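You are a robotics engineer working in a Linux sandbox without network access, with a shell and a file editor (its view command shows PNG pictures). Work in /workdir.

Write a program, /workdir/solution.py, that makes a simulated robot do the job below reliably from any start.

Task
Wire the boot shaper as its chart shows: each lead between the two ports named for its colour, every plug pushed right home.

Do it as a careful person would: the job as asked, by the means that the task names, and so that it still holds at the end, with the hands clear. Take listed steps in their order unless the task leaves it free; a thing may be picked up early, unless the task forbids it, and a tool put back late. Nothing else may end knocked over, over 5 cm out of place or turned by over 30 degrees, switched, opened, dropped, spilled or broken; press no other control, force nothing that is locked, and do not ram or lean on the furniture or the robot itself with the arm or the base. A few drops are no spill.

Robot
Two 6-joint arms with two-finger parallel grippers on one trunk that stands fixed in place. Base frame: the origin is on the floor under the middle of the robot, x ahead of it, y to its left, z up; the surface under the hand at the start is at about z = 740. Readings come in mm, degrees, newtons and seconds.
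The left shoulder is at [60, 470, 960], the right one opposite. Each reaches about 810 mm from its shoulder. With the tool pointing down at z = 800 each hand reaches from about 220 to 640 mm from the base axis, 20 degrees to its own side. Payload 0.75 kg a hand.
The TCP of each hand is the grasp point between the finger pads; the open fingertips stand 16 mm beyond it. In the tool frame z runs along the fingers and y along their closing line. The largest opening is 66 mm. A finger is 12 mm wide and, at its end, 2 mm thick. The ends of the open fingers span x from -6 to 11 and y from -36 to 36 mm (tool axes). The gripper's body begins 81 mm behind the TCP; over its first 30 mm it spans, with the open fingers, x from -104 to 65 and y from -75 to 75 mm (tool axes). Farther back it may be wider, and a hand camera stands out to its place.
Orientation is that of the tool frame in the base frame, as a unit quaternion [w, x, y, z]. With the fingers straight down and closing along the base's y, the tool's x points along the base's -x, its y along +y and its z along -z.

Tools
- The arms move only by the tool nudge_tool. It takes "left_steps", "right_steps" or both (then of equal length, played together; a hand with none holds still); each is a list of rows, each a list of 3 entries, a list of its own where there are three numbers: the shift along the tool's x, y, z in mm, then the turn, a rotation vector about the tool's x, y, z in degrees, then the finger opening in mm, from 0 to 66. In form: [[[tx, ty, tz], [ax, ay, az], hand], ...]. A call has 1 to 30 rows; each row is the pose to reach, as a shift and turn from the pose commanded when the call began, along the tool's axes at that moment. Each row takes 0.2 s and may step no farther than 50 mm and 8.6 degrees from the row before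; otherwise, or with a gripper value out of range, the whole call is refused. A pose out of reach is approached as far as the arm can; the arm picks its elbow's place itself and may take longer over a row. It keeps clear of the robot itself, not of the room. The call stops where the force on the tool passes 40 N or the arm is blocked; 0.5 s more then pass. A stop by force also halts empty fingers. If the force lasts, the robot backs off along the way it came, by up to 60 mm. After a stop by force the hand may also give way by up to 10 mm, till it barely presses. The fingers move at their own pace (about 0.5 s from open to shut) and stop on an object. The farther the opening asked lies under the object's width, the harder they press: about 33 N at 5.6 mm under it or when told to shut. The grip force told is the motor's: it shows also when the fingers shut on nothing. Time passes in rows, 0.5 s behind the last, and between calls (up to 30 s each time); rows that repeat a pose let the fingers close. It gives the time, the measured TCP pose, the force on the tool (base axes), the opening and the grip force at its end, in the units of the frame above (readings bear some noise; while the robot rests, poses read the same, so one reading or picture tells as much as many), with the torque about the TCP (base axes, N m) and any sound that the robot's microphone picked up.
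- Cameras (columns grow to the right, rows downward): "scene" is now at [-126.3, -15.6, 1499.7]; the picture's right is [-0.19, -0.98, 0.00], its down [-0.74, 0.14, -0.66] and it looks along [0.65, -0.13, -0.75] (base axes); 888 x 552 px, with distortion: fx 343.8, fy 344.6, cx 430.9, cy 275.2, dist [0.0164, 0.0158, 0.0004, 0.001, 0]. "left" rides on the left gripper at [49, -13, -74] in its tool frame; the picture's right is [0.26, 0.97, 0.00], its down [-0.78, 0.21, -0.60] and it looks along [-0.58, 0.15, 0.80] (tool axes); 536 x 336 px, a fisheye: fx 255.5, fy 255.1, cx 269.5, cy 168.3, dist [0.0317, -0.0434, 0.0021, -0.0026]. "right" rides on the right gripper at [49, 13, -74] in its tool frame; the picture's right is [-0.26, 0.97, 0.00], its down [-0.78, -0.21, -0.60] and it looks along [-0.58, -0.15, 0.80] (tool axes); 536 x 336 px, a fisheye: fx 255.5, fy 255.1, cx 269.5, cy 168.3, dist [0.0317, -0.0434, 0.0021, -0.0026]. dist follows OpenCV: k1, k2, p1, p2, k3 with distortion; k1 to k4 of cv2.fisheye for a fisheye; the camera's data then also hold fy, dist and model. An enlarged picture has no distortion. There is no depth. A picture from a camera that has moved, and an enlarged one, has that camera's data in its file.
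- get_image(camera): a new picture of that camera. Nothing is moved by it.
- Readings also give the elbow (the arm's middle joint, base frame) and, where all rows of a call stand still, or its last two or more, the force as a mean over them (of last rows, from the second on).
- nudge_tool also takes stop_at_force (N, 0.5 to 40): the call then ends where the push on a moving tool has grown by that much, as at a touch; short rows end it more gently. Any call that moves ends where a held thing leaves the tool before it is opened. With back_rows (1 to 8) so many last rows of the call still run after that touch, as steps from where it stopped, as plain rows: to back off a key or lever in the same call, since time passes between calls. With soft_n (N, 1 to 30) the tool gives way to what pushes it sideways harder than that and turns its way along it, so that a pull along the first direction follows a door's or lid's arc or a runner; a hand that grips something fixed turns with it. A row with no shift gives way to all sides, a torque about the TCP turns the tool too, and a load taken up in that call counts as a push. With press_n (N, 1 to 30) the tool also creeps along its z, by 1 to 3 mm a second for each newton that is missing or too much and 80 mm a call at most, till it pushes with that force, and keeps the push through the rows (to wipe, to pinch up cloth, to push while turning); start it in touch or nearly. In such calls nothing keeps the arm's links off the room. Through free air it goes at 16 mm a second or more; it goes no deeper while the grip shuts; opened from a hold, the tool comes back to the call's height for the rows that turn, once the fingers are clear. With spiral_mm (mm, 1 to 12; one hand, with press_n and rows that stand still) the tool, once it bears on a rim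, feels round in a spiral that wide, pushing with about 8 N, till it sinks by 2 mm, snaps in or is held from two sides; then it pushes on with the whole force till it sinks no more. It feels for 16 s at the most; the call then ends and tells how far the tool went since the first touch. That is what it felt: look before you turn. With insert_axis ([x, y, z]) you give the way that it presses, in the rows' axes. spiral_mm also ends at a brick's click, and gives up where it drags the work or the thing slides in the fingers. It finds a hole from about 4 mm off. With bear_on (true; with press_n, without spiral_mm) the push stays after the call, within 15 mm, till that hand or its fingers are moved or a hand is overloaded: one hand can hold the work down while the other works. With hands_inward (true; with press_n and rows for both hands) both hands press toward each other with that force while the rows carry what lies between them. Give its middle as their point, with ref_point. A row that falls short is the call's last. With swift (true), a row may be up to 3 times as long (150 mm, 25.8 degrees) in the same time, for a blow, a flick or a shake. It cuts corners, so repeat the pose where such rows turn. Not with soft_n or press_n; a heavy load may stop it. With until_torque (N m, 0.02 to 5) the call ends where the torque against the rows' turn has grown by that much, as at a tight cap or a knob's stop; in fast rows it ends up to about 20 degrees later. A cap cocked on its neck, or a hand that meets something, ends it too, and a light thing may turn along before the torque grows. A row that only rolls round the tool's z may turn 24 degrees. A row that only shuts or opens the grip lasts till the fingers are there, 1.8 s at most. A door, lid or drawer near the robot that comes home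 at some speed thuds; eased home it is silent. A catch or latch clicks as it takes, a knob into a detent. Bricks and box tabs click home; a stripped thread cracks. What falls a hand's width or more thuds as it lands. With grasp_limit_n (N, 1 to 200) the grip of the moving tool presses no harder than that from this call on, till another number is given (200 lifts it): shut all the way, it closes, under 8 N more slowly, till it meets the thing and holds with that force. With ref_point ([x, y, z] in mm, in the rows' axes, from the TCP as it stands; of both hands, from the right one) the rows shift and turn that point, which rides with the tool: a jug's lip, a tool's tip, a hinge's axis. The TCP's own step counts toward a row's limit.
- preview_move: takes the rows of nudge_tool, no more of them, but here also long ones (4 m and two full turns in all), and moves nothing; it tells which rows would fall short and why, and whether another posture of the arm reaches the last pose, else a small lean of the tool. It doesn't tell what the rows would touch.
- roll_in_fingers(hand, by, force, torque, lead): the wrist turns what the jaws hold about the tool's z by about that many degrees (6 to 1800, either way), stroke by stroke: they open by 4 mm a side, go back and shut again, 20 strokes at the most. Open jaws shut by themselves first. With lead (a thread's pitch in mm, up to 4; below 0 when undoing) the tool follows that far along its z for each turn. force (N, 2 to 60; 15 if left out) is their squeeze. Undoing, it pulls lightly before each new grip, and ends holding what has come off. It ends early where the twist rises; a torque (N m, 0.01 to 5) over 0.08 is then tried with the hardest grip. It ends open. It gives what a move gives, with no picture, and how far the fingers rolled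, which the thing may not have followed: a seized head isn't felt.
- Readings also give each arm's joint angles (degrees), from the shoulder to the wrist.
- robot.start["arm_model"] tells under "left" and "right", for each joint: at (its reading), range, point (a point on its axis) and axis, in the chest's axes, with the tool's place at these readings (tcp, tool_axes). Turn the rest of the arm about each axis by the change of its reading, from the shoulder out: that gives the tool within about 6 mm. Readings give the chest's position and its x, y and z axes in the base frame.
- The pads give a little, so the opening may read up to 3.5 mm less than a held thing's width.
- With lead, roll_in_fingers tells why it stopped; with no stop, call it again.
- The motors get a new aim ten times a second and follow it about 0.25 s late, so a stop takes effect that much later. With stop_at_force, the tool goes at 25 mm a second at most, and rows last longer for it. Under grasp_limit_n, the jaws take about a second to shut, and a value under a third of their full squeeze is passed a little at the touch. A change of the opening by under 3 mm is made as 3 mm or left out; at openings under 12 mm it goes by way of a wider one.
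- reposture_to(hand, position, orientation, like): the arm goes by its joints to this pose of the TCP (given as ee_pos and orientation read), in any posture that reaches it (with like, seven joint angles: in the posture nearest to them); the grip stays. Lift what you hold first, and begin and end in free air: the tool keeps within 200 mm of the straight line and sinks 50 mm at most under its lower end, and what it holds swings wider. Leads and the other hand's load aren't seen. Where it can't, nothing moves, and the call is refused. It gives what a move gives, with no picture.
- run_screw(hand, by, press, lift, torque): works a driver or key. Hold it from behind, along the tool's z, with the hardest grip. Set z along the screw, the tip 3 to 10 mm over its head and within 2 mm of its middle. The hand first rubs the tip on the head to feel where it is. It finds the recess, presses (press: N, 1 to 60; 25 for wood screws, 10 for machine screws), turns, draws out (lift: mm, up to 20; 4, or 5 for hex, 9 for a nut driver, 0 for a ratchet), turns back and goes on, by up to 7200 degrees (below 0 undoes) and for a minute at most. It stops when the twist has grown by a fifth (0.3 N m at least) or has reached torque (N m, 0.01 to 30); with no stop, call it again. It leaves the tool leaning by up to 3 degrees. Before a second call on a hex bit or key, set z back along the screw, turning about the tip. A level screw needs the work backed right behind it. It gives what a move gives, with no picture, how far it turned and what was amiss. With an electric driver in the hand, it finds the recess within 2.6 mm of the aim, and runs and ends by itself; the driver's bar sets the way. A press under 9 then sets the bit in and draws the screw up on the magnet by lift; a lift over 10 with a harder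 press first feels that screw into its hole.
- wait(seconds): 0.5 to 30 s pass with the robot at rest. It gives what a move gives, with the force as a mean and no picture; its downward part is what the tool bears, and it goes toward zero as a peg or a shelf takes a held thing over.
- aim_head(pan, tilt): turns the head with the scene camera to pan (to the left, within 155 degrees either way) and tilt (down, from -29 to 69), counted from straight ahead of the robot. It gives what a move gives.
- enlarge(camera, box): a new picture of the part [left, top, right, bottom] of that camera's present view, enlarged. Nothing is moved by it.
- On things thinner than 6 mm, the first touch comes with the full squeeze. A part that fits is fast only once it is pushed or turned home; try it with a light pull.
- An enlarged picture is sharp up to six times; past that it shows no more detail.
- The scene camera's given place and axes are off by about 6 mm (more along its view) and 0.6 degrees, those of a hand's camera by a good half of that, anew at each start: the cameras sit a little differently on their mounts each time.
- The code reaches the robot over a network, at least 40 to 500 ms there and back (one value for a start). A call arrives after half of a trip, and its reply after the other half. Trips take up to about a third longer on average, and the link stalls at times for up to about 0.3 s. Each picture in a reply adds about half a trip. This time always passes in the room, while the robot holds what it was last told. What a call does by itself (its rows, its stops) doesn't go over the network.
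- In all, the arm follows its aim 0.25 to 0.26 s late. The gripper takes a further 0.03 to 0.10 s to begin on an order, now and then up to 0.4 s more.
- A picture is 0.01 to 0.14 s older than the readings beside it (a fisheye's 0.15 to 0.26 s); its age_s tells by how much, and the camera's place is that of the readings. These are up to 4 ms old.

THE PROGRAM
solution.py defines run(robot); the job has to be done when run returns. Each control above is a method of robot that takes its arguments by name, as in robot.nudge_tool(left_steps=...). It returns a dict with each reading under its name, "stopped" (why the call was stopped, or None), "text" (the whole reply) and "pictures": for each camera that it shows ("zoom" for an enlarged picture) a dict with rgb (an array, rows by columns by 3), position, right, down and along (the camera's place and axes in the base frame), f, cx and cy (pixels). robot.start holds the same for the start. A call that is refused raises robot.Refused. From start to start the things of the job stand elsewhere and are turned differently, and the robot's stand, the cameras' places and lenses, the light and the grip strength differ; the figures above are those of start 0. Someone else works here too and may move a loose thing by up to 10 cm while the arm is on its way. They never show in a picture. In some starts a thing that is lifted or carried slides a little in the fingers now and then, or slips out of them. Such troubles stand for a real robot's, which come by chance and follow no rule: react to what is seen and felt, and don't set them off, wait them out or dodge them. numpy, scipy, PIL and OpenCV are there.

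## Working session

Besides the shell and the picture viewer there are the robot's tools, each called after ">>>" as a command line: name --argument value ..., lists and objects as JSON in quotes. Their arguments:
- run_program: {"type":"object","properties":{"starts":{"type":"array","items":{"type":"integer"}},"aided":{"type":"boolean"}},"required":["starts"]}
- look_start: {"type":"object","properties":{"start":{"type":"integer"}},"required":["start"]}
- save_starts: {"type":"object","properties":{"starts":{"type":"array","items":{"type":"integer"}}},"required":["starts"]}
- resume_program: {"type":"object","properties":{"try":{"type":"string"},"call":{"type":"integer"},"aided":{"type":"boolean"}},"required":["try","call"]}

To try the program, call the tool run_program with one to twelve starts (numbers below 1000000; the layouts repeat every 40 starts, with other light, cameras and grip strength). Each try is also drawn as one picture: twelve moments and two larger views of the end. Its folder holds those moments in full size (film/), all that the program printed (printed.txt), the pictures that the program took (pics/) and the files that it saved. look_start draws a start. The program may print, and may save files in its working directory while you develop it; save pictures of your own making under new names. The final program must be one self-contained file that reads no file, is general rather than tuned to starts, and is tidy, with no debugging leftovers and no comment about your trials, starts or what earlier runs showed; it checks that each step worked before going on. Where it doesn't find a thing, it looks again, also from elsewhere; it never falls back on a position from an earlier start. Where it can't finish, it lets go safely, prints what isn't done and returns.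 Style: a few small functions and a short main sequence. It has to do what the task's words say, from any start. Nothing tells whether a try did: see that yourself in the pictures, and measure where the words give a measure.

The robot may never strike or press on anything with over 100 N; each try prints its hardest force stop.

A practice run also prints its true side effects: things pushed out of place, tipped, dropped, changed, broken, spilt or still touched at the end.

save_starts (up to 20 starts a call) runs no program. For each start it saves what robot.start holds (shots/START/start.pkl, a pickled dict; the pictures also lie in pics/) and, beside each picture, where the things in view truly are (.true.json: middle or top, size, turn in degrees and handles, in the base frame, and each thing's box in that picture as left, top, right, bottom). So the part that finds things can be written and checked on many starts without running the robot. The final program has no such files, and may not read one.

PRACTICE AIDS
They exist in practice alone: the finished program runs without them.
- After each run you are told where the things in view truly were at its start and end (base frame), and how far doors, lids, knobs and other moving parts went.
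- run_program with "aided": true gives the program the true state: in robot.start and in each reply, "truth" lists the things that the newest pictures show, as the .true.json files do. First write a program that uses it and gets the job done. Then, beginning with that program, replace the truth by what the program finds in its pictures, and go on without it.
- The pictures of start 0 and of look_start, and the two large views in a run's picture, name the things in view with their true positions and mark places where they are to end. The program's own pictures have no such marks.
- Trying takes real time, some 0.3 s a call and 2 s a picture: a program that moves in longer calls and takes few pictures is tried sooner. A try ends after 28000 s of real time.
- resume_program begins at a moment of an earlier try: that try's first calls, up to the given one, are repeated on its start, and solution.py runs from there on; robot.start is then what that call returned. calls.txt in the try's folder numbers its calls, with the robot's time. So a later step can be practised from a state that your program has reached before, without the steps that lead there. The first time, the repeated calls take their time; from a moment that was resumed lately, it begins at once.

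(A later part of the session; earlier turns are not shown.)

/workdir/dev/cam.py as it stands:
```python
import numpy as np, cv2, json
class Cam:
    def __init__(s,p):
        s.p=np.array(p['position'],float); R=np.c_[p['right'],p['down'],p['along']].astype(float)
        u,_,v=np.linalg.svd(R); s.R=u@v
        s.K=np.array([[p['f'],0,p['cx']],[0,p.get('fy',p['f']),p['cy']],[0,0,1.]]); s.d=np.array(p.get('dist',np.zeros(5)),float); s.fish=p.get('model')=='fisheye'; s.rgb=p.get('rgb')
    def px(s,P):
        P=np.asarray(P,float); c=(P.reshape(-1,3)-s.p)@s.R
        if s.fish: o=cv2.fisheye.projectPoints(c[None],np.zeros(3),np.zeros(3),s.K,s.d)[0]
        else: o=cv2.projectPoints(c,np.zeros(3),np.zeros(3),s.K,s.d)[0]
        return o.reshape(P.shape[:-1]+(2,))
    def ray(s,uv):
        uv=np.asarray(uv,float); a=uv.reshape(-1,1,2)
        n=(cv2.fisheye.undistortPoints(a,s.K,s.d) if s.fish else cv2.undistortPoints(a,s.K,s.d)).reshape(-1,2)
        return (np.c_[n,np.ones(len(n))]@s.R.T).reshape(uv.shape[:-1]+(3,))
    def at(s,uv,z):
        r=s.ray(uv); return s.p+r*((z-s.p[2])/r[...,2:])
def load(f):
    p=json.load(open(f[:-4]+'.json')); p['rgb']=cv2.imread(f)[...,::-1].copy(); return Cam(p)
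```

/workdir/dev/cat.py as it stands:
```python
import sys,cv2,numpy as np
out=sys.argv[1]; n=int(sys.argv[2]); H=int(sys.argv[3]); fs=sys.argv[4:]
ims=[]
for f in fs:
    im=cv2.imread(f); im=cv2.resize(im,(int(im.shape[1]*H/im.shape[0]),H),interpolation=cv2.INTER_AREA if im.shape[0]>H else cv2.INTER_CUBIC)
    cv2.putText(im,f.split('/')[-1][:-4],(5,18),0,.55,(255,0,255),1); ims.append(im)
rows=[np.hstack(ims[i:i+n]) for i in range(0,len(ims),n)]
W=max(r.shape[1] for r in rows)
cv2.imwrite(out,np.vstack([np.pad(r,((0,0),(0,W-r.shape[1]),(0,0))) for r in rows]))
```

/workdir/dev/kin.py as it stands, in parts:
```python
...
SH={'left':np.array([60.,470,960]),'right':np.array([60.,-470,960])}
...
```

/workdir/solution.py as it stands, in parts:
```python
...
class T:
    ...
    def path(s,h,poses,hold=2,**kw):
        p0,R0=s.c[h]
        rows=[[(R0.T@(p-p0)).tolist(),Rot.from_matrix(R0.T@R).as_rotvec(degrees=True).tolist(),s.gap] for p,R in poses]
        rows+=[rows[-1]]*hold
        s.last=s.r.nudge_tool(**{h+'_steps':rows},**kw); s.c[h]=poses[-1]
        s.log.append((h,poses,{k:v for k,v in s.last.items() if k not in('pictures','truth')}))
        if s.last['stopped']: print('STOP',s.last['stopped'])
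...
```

View /workdir/tmp/a.png

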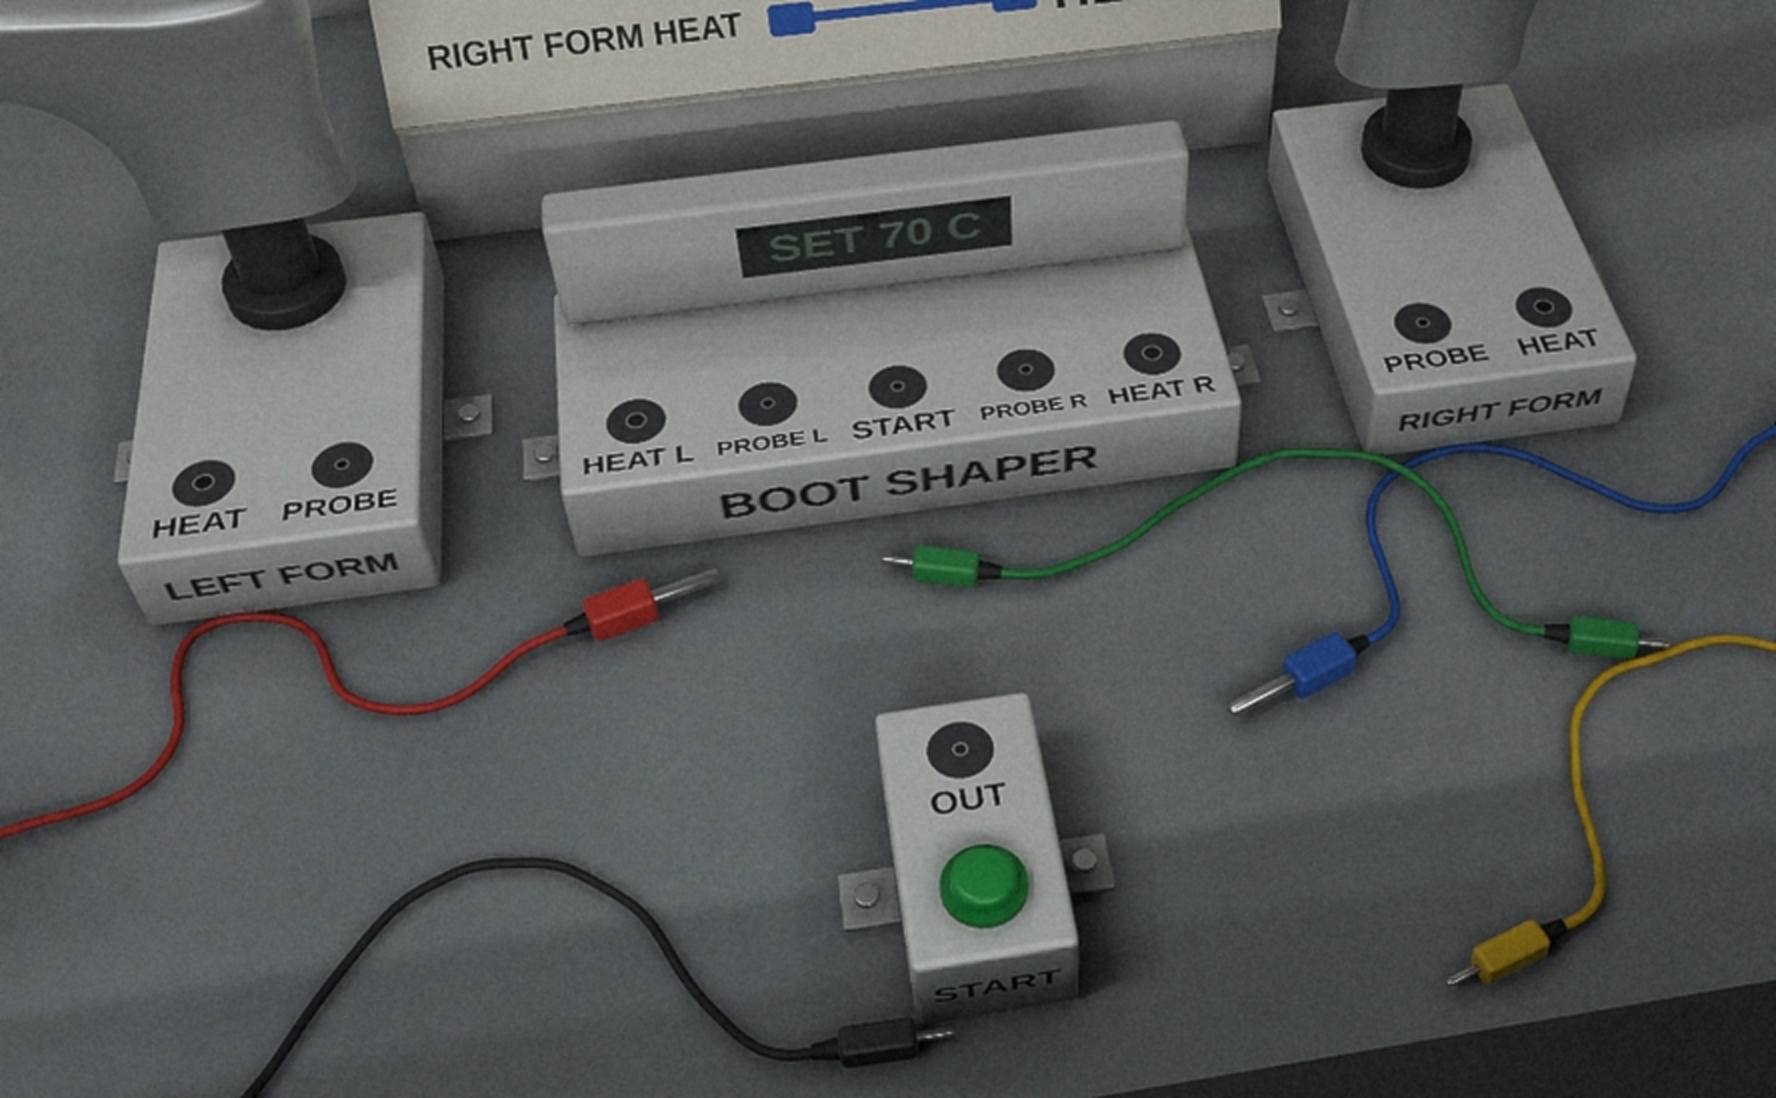

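```bash
cd /workdir && cat > dev/t1.py <<'E'
import sys; sys.path.insert(0,'dev')
from cam import *
from scipy.optimize import minimize_scalar
np.set_printoptions(precision=1,suppress=True)
c=load('runs/004_start0/pics/005_zoom.png')
U=lambda *a:(np.array(a,float)+.5)/2-.5
for n,uv,z,t in [('red',(619,609),747,(464,67)),('green',(945,566),746,(462,-58)),('green',(1603,637),746,(376,-324)),('blue',(1319,665),747,(379,-193)),('yel',(1510,950),746,(244,-239)),('bla',(877,1042),746,(251,-7))]:
    print(n,c.at(U(*uv),z),t)
def h(b,t):
    B=c.at(U(*b),740); r=minimize_scalar(lambda z:np.linalg.norm(c.px(np.r_[B[:2],z])-U(*t)),bounds=(740,1000)); print(B,r.x.round(1),r.fun.round(1))
h((581,556),(563,492));h((1236,466),(1240,405));h((151,624),(119,562));h((438,586),(422,524));h((1370,449),(1372,390));h((1618,421),(1636,354));h((1078,998),(1078,943))
Z=780
P=c.at(U((203,482),(342,464),(636,420),(767,403),(897,386),(1025,369),(1152,353),(1423,322),(1543,306),(960,749)),Z)
d=P[2]-P[6]; d/=np.linalg.norm(d); R=np.c_[[d[1],-d[0],0],d,[0,0,1]]; o=P[4]; print(o,np.degrees(np.arctan2(R[1,0],R[0,0])))
L=lambda X:(X-o)@R
print(L(P))
for n,pts in dict(ctl=[(563,492),(1240,405),(554,295),(1187,230),(570,322),(1184,247)],lf=[(119,562),(422,524),(423,212),(160,242)],rf=[(1372,390),(1636,354),(1507,86),(1274,113)],sw=[(912,972),(1078,943),(1027,692),(876,715)],post=[(284,295),(1416,153)],btn=[(984,886)],disc=[(868,386),(927,386)]).items(): print(n,L(c.at(U(*pts),Z)).tolist().__repr__()[:0],L(c.at(U(*pts),Z))[:,:2].round().tolist())
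for z in (800,810,820): print(z,L(c.at(U((544,222),(1187,150),(543,196),(1178,122)),z))[:,:2].round().tolist())
print('chart base',L(c.at(U((440,240),(1268,142)),740)))
E
python3 dev/t1.py
```

```text
red [462.  71. 747.] (464, 67)
green [459.4 -66.7 746. ] (462, -58)
green [ 370.6 -329.7  746. ] (376, -324)
blue [ 378.6 -209.9  747. ] (379, -193)
yel [ 240.4 -246.8  746. ] (244, -239)
bla [248.6 -10.3 746. ] (251, -7)
[499.3  86.4 740. ] 783.3 0.2
[ 495.3 -203.1  740. ] 780.8 0.3
[497.  265.7 740. ] 782.2 0.3
[494.5 147.1 740. ] 780.8 2.9
[ 493.6 -264.6  740. ] 778.8 3.2
[ 488.5 -380.   740. ] 784.5 0.0
[254.8 -85.5 740. ] 781.7 0.2
[535.3 -58.5 780. ] -0.8628666278952546
[[  -3.3  294.     0. ]
 [  -3.4  236.9    0. ]
 [  -0.1  113.1    0. ]
 [  -0.1   56.7    0. ]
 [   0.     0.     0. ]
 [   0.2  -56.7    0. ]
 [  -0.1 -113.6    0. ]
 [  -2.6 -236.9    0. ]
 [  -2.4 -293.     0. ]
 [-190.7   -1.3    0. ]]
ctl  [[-35.0, 145.0], [-37.0, -145.0], [83.0, 147.0], [74.0, -145.0], [64.0, 140.0], [63.0, -141.0]]
lf  [[-41.0, 324.0], [-43.0, 203.0], [149.0, 206.0], [150.0, 326.0]]
rf  [[-39.0, -204.0], [-38.0, -324.0], [148.0, -323.0], [148.0, -204.0]]
sw  [[-280.0, 28.0], [-279.0, -32.0], [-169.0, -31.0], [-170.0, 28.0]]
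post  [[104.0, 267.0], [108.0, -265.0]]
btn  [[-251.0, -2.0]]
disc  [[2.0, 12.0], [-2.0, -13.0]]
800 [[110.0, 147.0], [107.0, -151.0], [128.0, 147.0], [127.0, -151.0]]
810 [[99.0, 145.0], [96.0, -148.0], [117.0, 146.0], [116.0, -148.0]]
820 [[88.0, 144.0], [85.0, -146.0], [105.0, 144.0], [105.0, -146.0]]
chart base [[ 172.4  207.1  -40. ]
 [ 171.7 -208.8  -40. ]]
```

```bash
cd /workdir && cat > dev/mv.py <<'E'
import numpy as np, cv2, pickle
np.set_printoptions(precision=1,suppress=True,linewidth=160)
def unit(v):
    v=np.asarray(v,float); return v/np.linalg.norm(v)
def pose(r,h):
    q=r[h+'_orientation']; return np.array(r[h+'_ee_pos'],float), Rot.from_quat([q[1],q[2],q[3],q[0]]).as_matrix()
def joints(r,h):
    return np.radians(np.array(r[h+'_joint angles'])[[0,1,3,4,5,6]]*([-1,1,1,-1,1,-1] if h=='left' else 1))
UP=np.array([0,0,1.])
def zx(z,x):
    z=unit(z); x=unit(np.asarray(x,float)-z*(z@x)); return np.c_[x,np.cross(z,x),z]
DOWN=zx(-UP,[-1,0,0])
def pickR(u,th):
    u=unit(u); th=np.radians(th); return zx(np.cos(th)*u-np.sin(th)*UP,u)
def insR(az,th):
    az,th=np.radians(az),np.radians(th); d=np.array([np.cos(az),np.sin(az),0]); return zx(d*np.sin(th)-UP*np.cos(th),-UP)
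class T:
    def __init__(s,robot):
        s.r=robot; s.last=robot.start; s.c={h:pose(robot.start,h) for h in SH}; s.gap={h:robot.start[h+'_finger_gap'] for h in SH}; s.n=0; s.log=[]
    def path(s,h,poses,hold=0,**kw):
        while poses:
            part,poses=poses[:20],poses[20:]
            p0,R0=s.c[h]
            rows=[[(R0.T@(p-p0)).tolist(),Rot.from_matrix(R0.T@R).as_rotvec(degrees=True).tolist(),float(s.gap[h])] for p,R in part]
            if not poses: rows+=[rows[-1]]*hold
            s.last=r=s.r.nudge_tool(**{h+'_steps':rows},**kw); s.c[h]=part[-1]
            s.log.append((h,part,{k:v for k,v in r.items() if k not in('pictures','truth')}))
            if r['stopped']: print('STOP',r['stopped']); break
        p,R=pose(r,h)
        print(h,r['t'],'at',p,'err',p-s.c[h][0],Rot.from_matrix(R@s.c[h][1].T).as_rotvec(degrees=True),'F',r[h+'_contact_force'],'gap',r[h+'_finger_gap'],r[h+'_finger_force'],'J',np.degrees(joints(r,h)).round())
        extra=[l for l in r['text'].split('\n') if not l.startswith(('t:','left','right','chest','head'))]
        if extra: print('   TEXT',extra)
    def go(s,h,p,R,hold=0,step=35,gap=None,**kw):
        if gap is not None: s.gap[h]=gap
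        p0,R0=s.c[h]; p=np.array(p,float); a=Rot.from_matrix(R0.T@R).as_rotvec()
        n=int(max(1,np.ceil(np.linalg.norm(p-p0)/step),np.ceil(np.degrees(np.linalg.norm(a))/7.5)))
        s.path(h,[(p0+(p-p0)*k/n,R0@Rot.from_rotvec(a*k/n).as_matrix()) for k in range(1,n+1)],hold,**kw)
    def pic(s,name,cam,box=None):
        r=s.r.enlarge(camera=cam,box=box) if box else s.r.get_image(camera=cam)
        pickle.dump(r,open(f'{name}.pkl','wb')); cv2.imwrite(f'x_{name}.png',list(r['pictures'].values())[0]['rgb'][...,::-1]); return r
E
(sed '/^if __name__/,$d' dev/kin.py; cat dev/mv.py) > dev/head.py
cat dev/head.py > solution.py; cat >> solution.py <<'E'
def run(robot):
    t=T(robot); th=55
    for h,c,u,port,az,hh in [('left',[387,353,747],[-.25,.97,0],[536.5,235.5,781],5,43),('left',[258,273,746],[0,1,0],[535,-58.5,781],-15,27)][int(0):]:
        u=unit(u); c=np.array(c,float)-u*(9 if hh>30 else 1); port=np.array(port); n=str(hh)
        R=pickR(u,th)
        t.go(h,c+[0,0,150],DOWN); t.go(h,c+[0,0,50],R,gap=35)
        t.pic(n+'a',h); t.pic(n+'b',h,[150,20,390,260])
        t.go(h,c+[0,0,25],R)
        t.pic(n+'c',h,[150,20,390,260])
        t.go(h,c+[0,0,3],R,step=6)
        t.pic(n+'d',h,[150,20,390,260])
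        t.go(h,c+[0,0,3],R,gap=0,hold=3)
        t.pic(n+'e',h,[150,20,390,260])
        t.go(h,c+[0,0,90],R)
        t.pic(n+'f',h,[150,20,390,260])
        R=insR(az,th)
        t.go(h,port+[-40,0,110],R)
        r=t.pic(n+'g',h,[150,20,390,260])
        t.go(h,port+[0,0,hh+30],R)
        t.pic(n+'h',h,[150,20,390,260])
        t.go(h,port+[0,0,hh+8],R,step=6)
        t.pic(n+'i',h); r=t.pic(n+'j',h,[150,20,390,260]); t.pic(n+'k',h,[220,50,330,160]); print([x for x in r['truth'] if 'plug' in x['name']])
        t.pic(n+'l','scene',[250,200,480,340])
        t.go(h,port+[-80,0,100],R)
        t.go(h,c+[0,0,30],pickR(u,th)); t.go(h,c+[0,0,30],pickR(u,th),gap=35,hold=2)
        t.go(h,c+[0,0,150],DOWN)
E
```

```text
(no output)
```

>>> run_program --starts '[0]' --aided true

```text
start 0: the program ran to its end; ended at 76 s after 50 calls; force stops 0; side effects: none; picture: runs/006_start0/film.png
truly, at the start (base frame, mm): red lead middle [444.0, 217.0, 743.0]; red plug middle [387.0, 353.0, 747.0], turned -83.0 degrees; red plug middle [464.0, 67.0, 747.0], turned -72.0 degrees; green lead middle [460.0, -212.0, 744.0]; green plug middle [462.0, -58.0, 746.0], turned 117.0 degrees; green plug middle [376.0, -324.0, 746.0], turned 0.0 degrees; black lead middle [305.0, 131.0, 743.0]; black plug middle [258.0, 273.0, 746.0], turned -17.0 degrees; black plug middle [251.0, -7.0, 746.0], turned -166.0 degrees; yellow lead middle [329.0, -356.0, 743.0]; yellow plug middle [244.0, -239.0, 746.0], turned 1.0 degrees; yellow plug middle [326.0, -506.0, 746.0], turned -146.0 degrees; blue lead middle [455.0, -315.0, 743.0]; blue plug middle [379.0, -193.0, 747.0], turned -38.0 degrees; blue plug middle [485.0, -470.0, 747.0], turned -82.0 degrees
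truly, at the end (base frame, mm): red lead middle [448.0, 235.0, 747.0]; red plug middle [377.0, 355.0, 751.0], turned -1.0 degrees; red plug middle [487.0, 86.0, 747.0], turned -104.0 degrees; green lead middle [460.0, -211.0, 744.0]; green plug middle [462.0, -57.0, 746.0], turned 135.0 degrees; green plug middle [376.0, -324.0, 746.0], turned 0.0 degrees; black lead middle [345.0, 89.0, 755.0]; black plug middle [278.0, 208.0, 746.0], turned -20.0 degrees; black plug middle [403.0, -49.0, 746.0], turned -8.0 degrees; yellow lead middle [329.0, -356.0, 743.0]; yellow plug middle [244.0, -239.0, 746.0], turned 1.0 degrees; yellow plug middle [326.0, -506.0, 746.0], turned -146.0 degrees; blue lead middle [455.0, -315.0, 743.0]; blue plug middle [379.0, -193.0, 747.0], turned -34.0 degrees; blue plug middle [485.0, -470.0, 747.0], turned -85.0 degrees; pressure stud middle [267.0, 631.0, 758.0], turned -90.0 degrees
272.7 829. ] err [-1.   0.7 -7. ] [ 0.4 -0.1  0.3] F [3.3, -3.2, -8.6] gap 11.0 33.0 J [-58.  22. 115.  19.  74.  22.]
left 57.7 at [495.8 -58.2 895.5] err [0.8 0.3 4.5] [ 0.1  0.4 -0. ] F [-10.9, 21.0, 2.0] gap 11.0 32.8 J [-60.  52.  55.  56.  44. -77.]
left 59.7 at [534.7 -58.4 843.6] err [-0.3  0.1  5.6] [-0.   0.4  0.2] F [-12.5, 22.2, 3.6] gap 11.0 33.0 J [-57.  63.  44.  55.  42. -75.]
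left 62.2 at [534.9 -59.  822.2] err [-0.1 -0.5  6.2] [-0.3  0.1  0.1] F [-8.6, 13.1, 5.5] gap 11.0 32.4 J [-57.  65.  44.  57.  40. -78.]
[{'name': 'red plug', 'centre': [377.0, 355.0, 751.0], 'size': [15.0, 15.0, 68.0], 'yaw': -1.0, 'tilt': 81, 'foot_top_z': [735.0, 766.0]}, {'name': 'red plug', 'centre': [487.0, 86.0, 747.0], 'size': [15.0, 15.0, 68.0], 'yaw': -104.0, 'tilt': 90, 'foot_top_z': [740.0, 755.0]}, {'name': 'green plug', 'centre': [462.0, -58.0, 746.0], 'size': [12.0, 12.0, 52.0], 'yaw': 117.0, 'tilt': 90, 'foot_top_z': [740.0, 752.0]}, {'name': 'green plug', 'centre': [376.0, -324.0, 746.0], 'size': [12.0, 12.0, 52.0], 'yaw': 0.0, 'tilt': 90, 'foot_top_z': [740.0, 752.0]}, {'name': 'black plug', 'centre': [548.0, -52.0, 823.0], 'size': [12.0, 12.0, 52.0], 'yaw': -13.0, 'tilt': 3, 'foot_top_z': [796.0, 849.0]}, {'name': 'black plug', 'centre': [431.0, -55.0, 750.0], 'size': [12.0, 12.0, 52.0], 'yaw': -49.0, 'tilt': 69, 'foot_top_z': [735.0, 766.0]}, {'name': 'yellow plug', 'centre': [244.0, -239.0, 746.0], 'size': [12.0, 12.0, 52.0], 'yaw': 1.0, 'tilt': 90, 'foot_top_z': [740.0, 752.0]}, {'name': 'yellow plug', 'centre': [326.0, -506.0, 746.0], 'size': [12.0, 12.0, 52.0], 'yaw': -146.0, 'tilt': 90, 'foot_top_z': [740.0, 752.0]}, {'name': 'blue plug', 'centre': [379.0, -193.0, 747.0], 'size': [15.0, 15.0, 68.0], 'yaw': -38.0, 'tilt': 90, 'foot_top_z': [740.0, 755.0]}, {'name': 'blue plug', 'centre': [485.0, -470.0, 747.0], 'size': [15.0, 15.0, 68.0], 'yaw': -82.0, 'tilt': 90, 'foot_top_z': [740.0, 755.0]}]
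left 66.5 at [454.6 -57.2 861.1] err [ -0.4   1.3 -19.9] [ 1.2  0.8 -0.1] F [10.4, -20.4, -7.0] gap 11.0 32.8 J [-64.  51.  64.  63.  44. -88.]
left 70.4 at [263.7 264.7 780.7] err [ 5.7 -7.3  4.7] [-2.  -1.4  0.6] F [2.8, -1.6, 3.4] gap 11.0 32.9 J [-57.  29. 115.  20.  65.  19.]
left 72.1 at [262.6 266.5 780.5] err [ 4.6 -5.5  4.5] [-1.5 -0.9  0. ] F [-0.2, -0.3, 3.5] gap 35.0 0.1 J [-58.  29. 115.  20.  65.  19.]
left 75.7 at [257.5 270.8 894.6] err [-0.5 -1.2 -1.4] [ 0.2  0.5 -0.5] F [8.8, -9.6, -0.9] gap 35.0 0.0 J [-45.  -5. 129.  -0.  56. -44.]
```

```bash
cd /workdir; d=$(ls -d runs/*_start0 | tail -1); echo $d; cut -c1-250 $d/printed.txt | head -14; python3 dev/cat.py tmp/a.png 4 480 $d/x_43*.png;  python3 dev/cat.py tmp/b.png 4 480 $d/x_27*.png
```

```text
runs/006_start0
left 2.6 at [389.7 342.6 893.3] err [ 0.5 -1.7 -3.7] [ 0.   1.1 -0. ] F [14.1, -6.2, -2.1] gap 66.0 0.0 J [-21.   8. 113.  -0.  60. -21.]
left 5.7 at [388.6 342.9 801.5] err [-0.6 -1.4  4.5] [-1.2 -0.3  0.8] F [-10.2, 7.4, 2.3] gap 35.0 0.0 J [-33.  33. 102.  23.  73.  30.]
left 8.2 at [388.7 342.4 777.7] err [-0.5 -1.9  5.7] [-0.8 -0.1  0.3] F [-4.2, 2.7, 4.5] gap 35.0 0.1 J [-34.  37. 101.  23.  71.  28.]
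left 10.6 at [387.9 343.1 756.4] err [-1.3 -1.2  6.4] [-0.6 -0.2  0.2] F [-11.0, 6.6, 10.0] gap 34.8 0.1 J [-34.  40. 101.  24.  68.  27.]
left 13.1 at [390.1 342.7 756.2] err [ 0.9 -1.6  6.2] [-0.5 -0.3  0.1] F [-11.9, 8.4, 10.4] gap 13.8 33.0 J [-34.  40. 101.  24.  68.  27.]
left 15.3 at [386.3 345.1 827.3] err [-2.9  0.8 -9.7] [ 0.3  1.4 -0.1] F [1.7, 0.3, -7.5] gap 13.8 33.0 J [-33.  31. 101.  23.  78.  32.]
left 20.1 at [495.2 236.5 896.7] err [-1.3  1.   5.7] [-1.2  0.1  0.1] F [-3.3, 4.1, 4.1] gap 13.8 33.0 J [ -42.   19.  116.   89.   36. -122.]
left 22.1 at [534.1 235.7 858.5] err [-2.4  0.2  4.5] [-0.7 -0.1  0.1] F [-9.7, 6.1, 3.9] gap 13.8 33.1 J [ -38.   29.  109.   96.   34. -126.]
left 24.6 at [535.3 234.1 837.7] err [-1.2 -1.4  5.7] [-1.  -0.  -0.2] F [-6.9, 5.5, 4.6] gap 13.8 33.2 J [ -38.   32.  109.  100.   34. -131.]
[{'name': 'red plug', 'centre': [542.0, 248.0, 827.0], 'size': [15.0, 15.0, 68.0], 'yaw': 8.0, 'tilt': 5, 'foot_top_z': [792.0, 862.0]}, {'name': 'red plug', 'centre': [490.0, 98.0, 751.0], 'size': [15.0, 15.0, 68.0], 'yaw': -47.0, 'tilt': 76, 'foot_
left 28.7 at [459.  235.1 874.3] err [ 2.5 -0.4 -6.7] [-0.3  0.6 -0.1] F [9.3, -8.1, -8.2] gap 13.8 32.9 J [ -46.   19.  122.   93.   39. -130.]
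left 32.9 at [388.5 342.5 781.3] err [-0.7 -1.8  4.3] [-1.3 -0.5  0.6] F [-11.2, 8.9, 3.0] gap 13.8 33.1 J [-33.  36. 102.  23.  70.  28.]
left 34.8 at [388.8 342.1 781.2] err [-0.4 -2.2  4.2] [-1.1 -0.4  0.5] F [-7.6, 5.9, 3.8] gap 34.8 0.0 J [-33.  36. 101.  23.  71.  29.]
left 37.9 at [388.3 342.8 891.7] err [-0.9 -1.5 -5.3] [-0.2  1.1 -0.6] F [12.7, -5.8, -2.0] gap 34.8 0.0 J [-21.   8. 114.  -1.  59. -20.]
```

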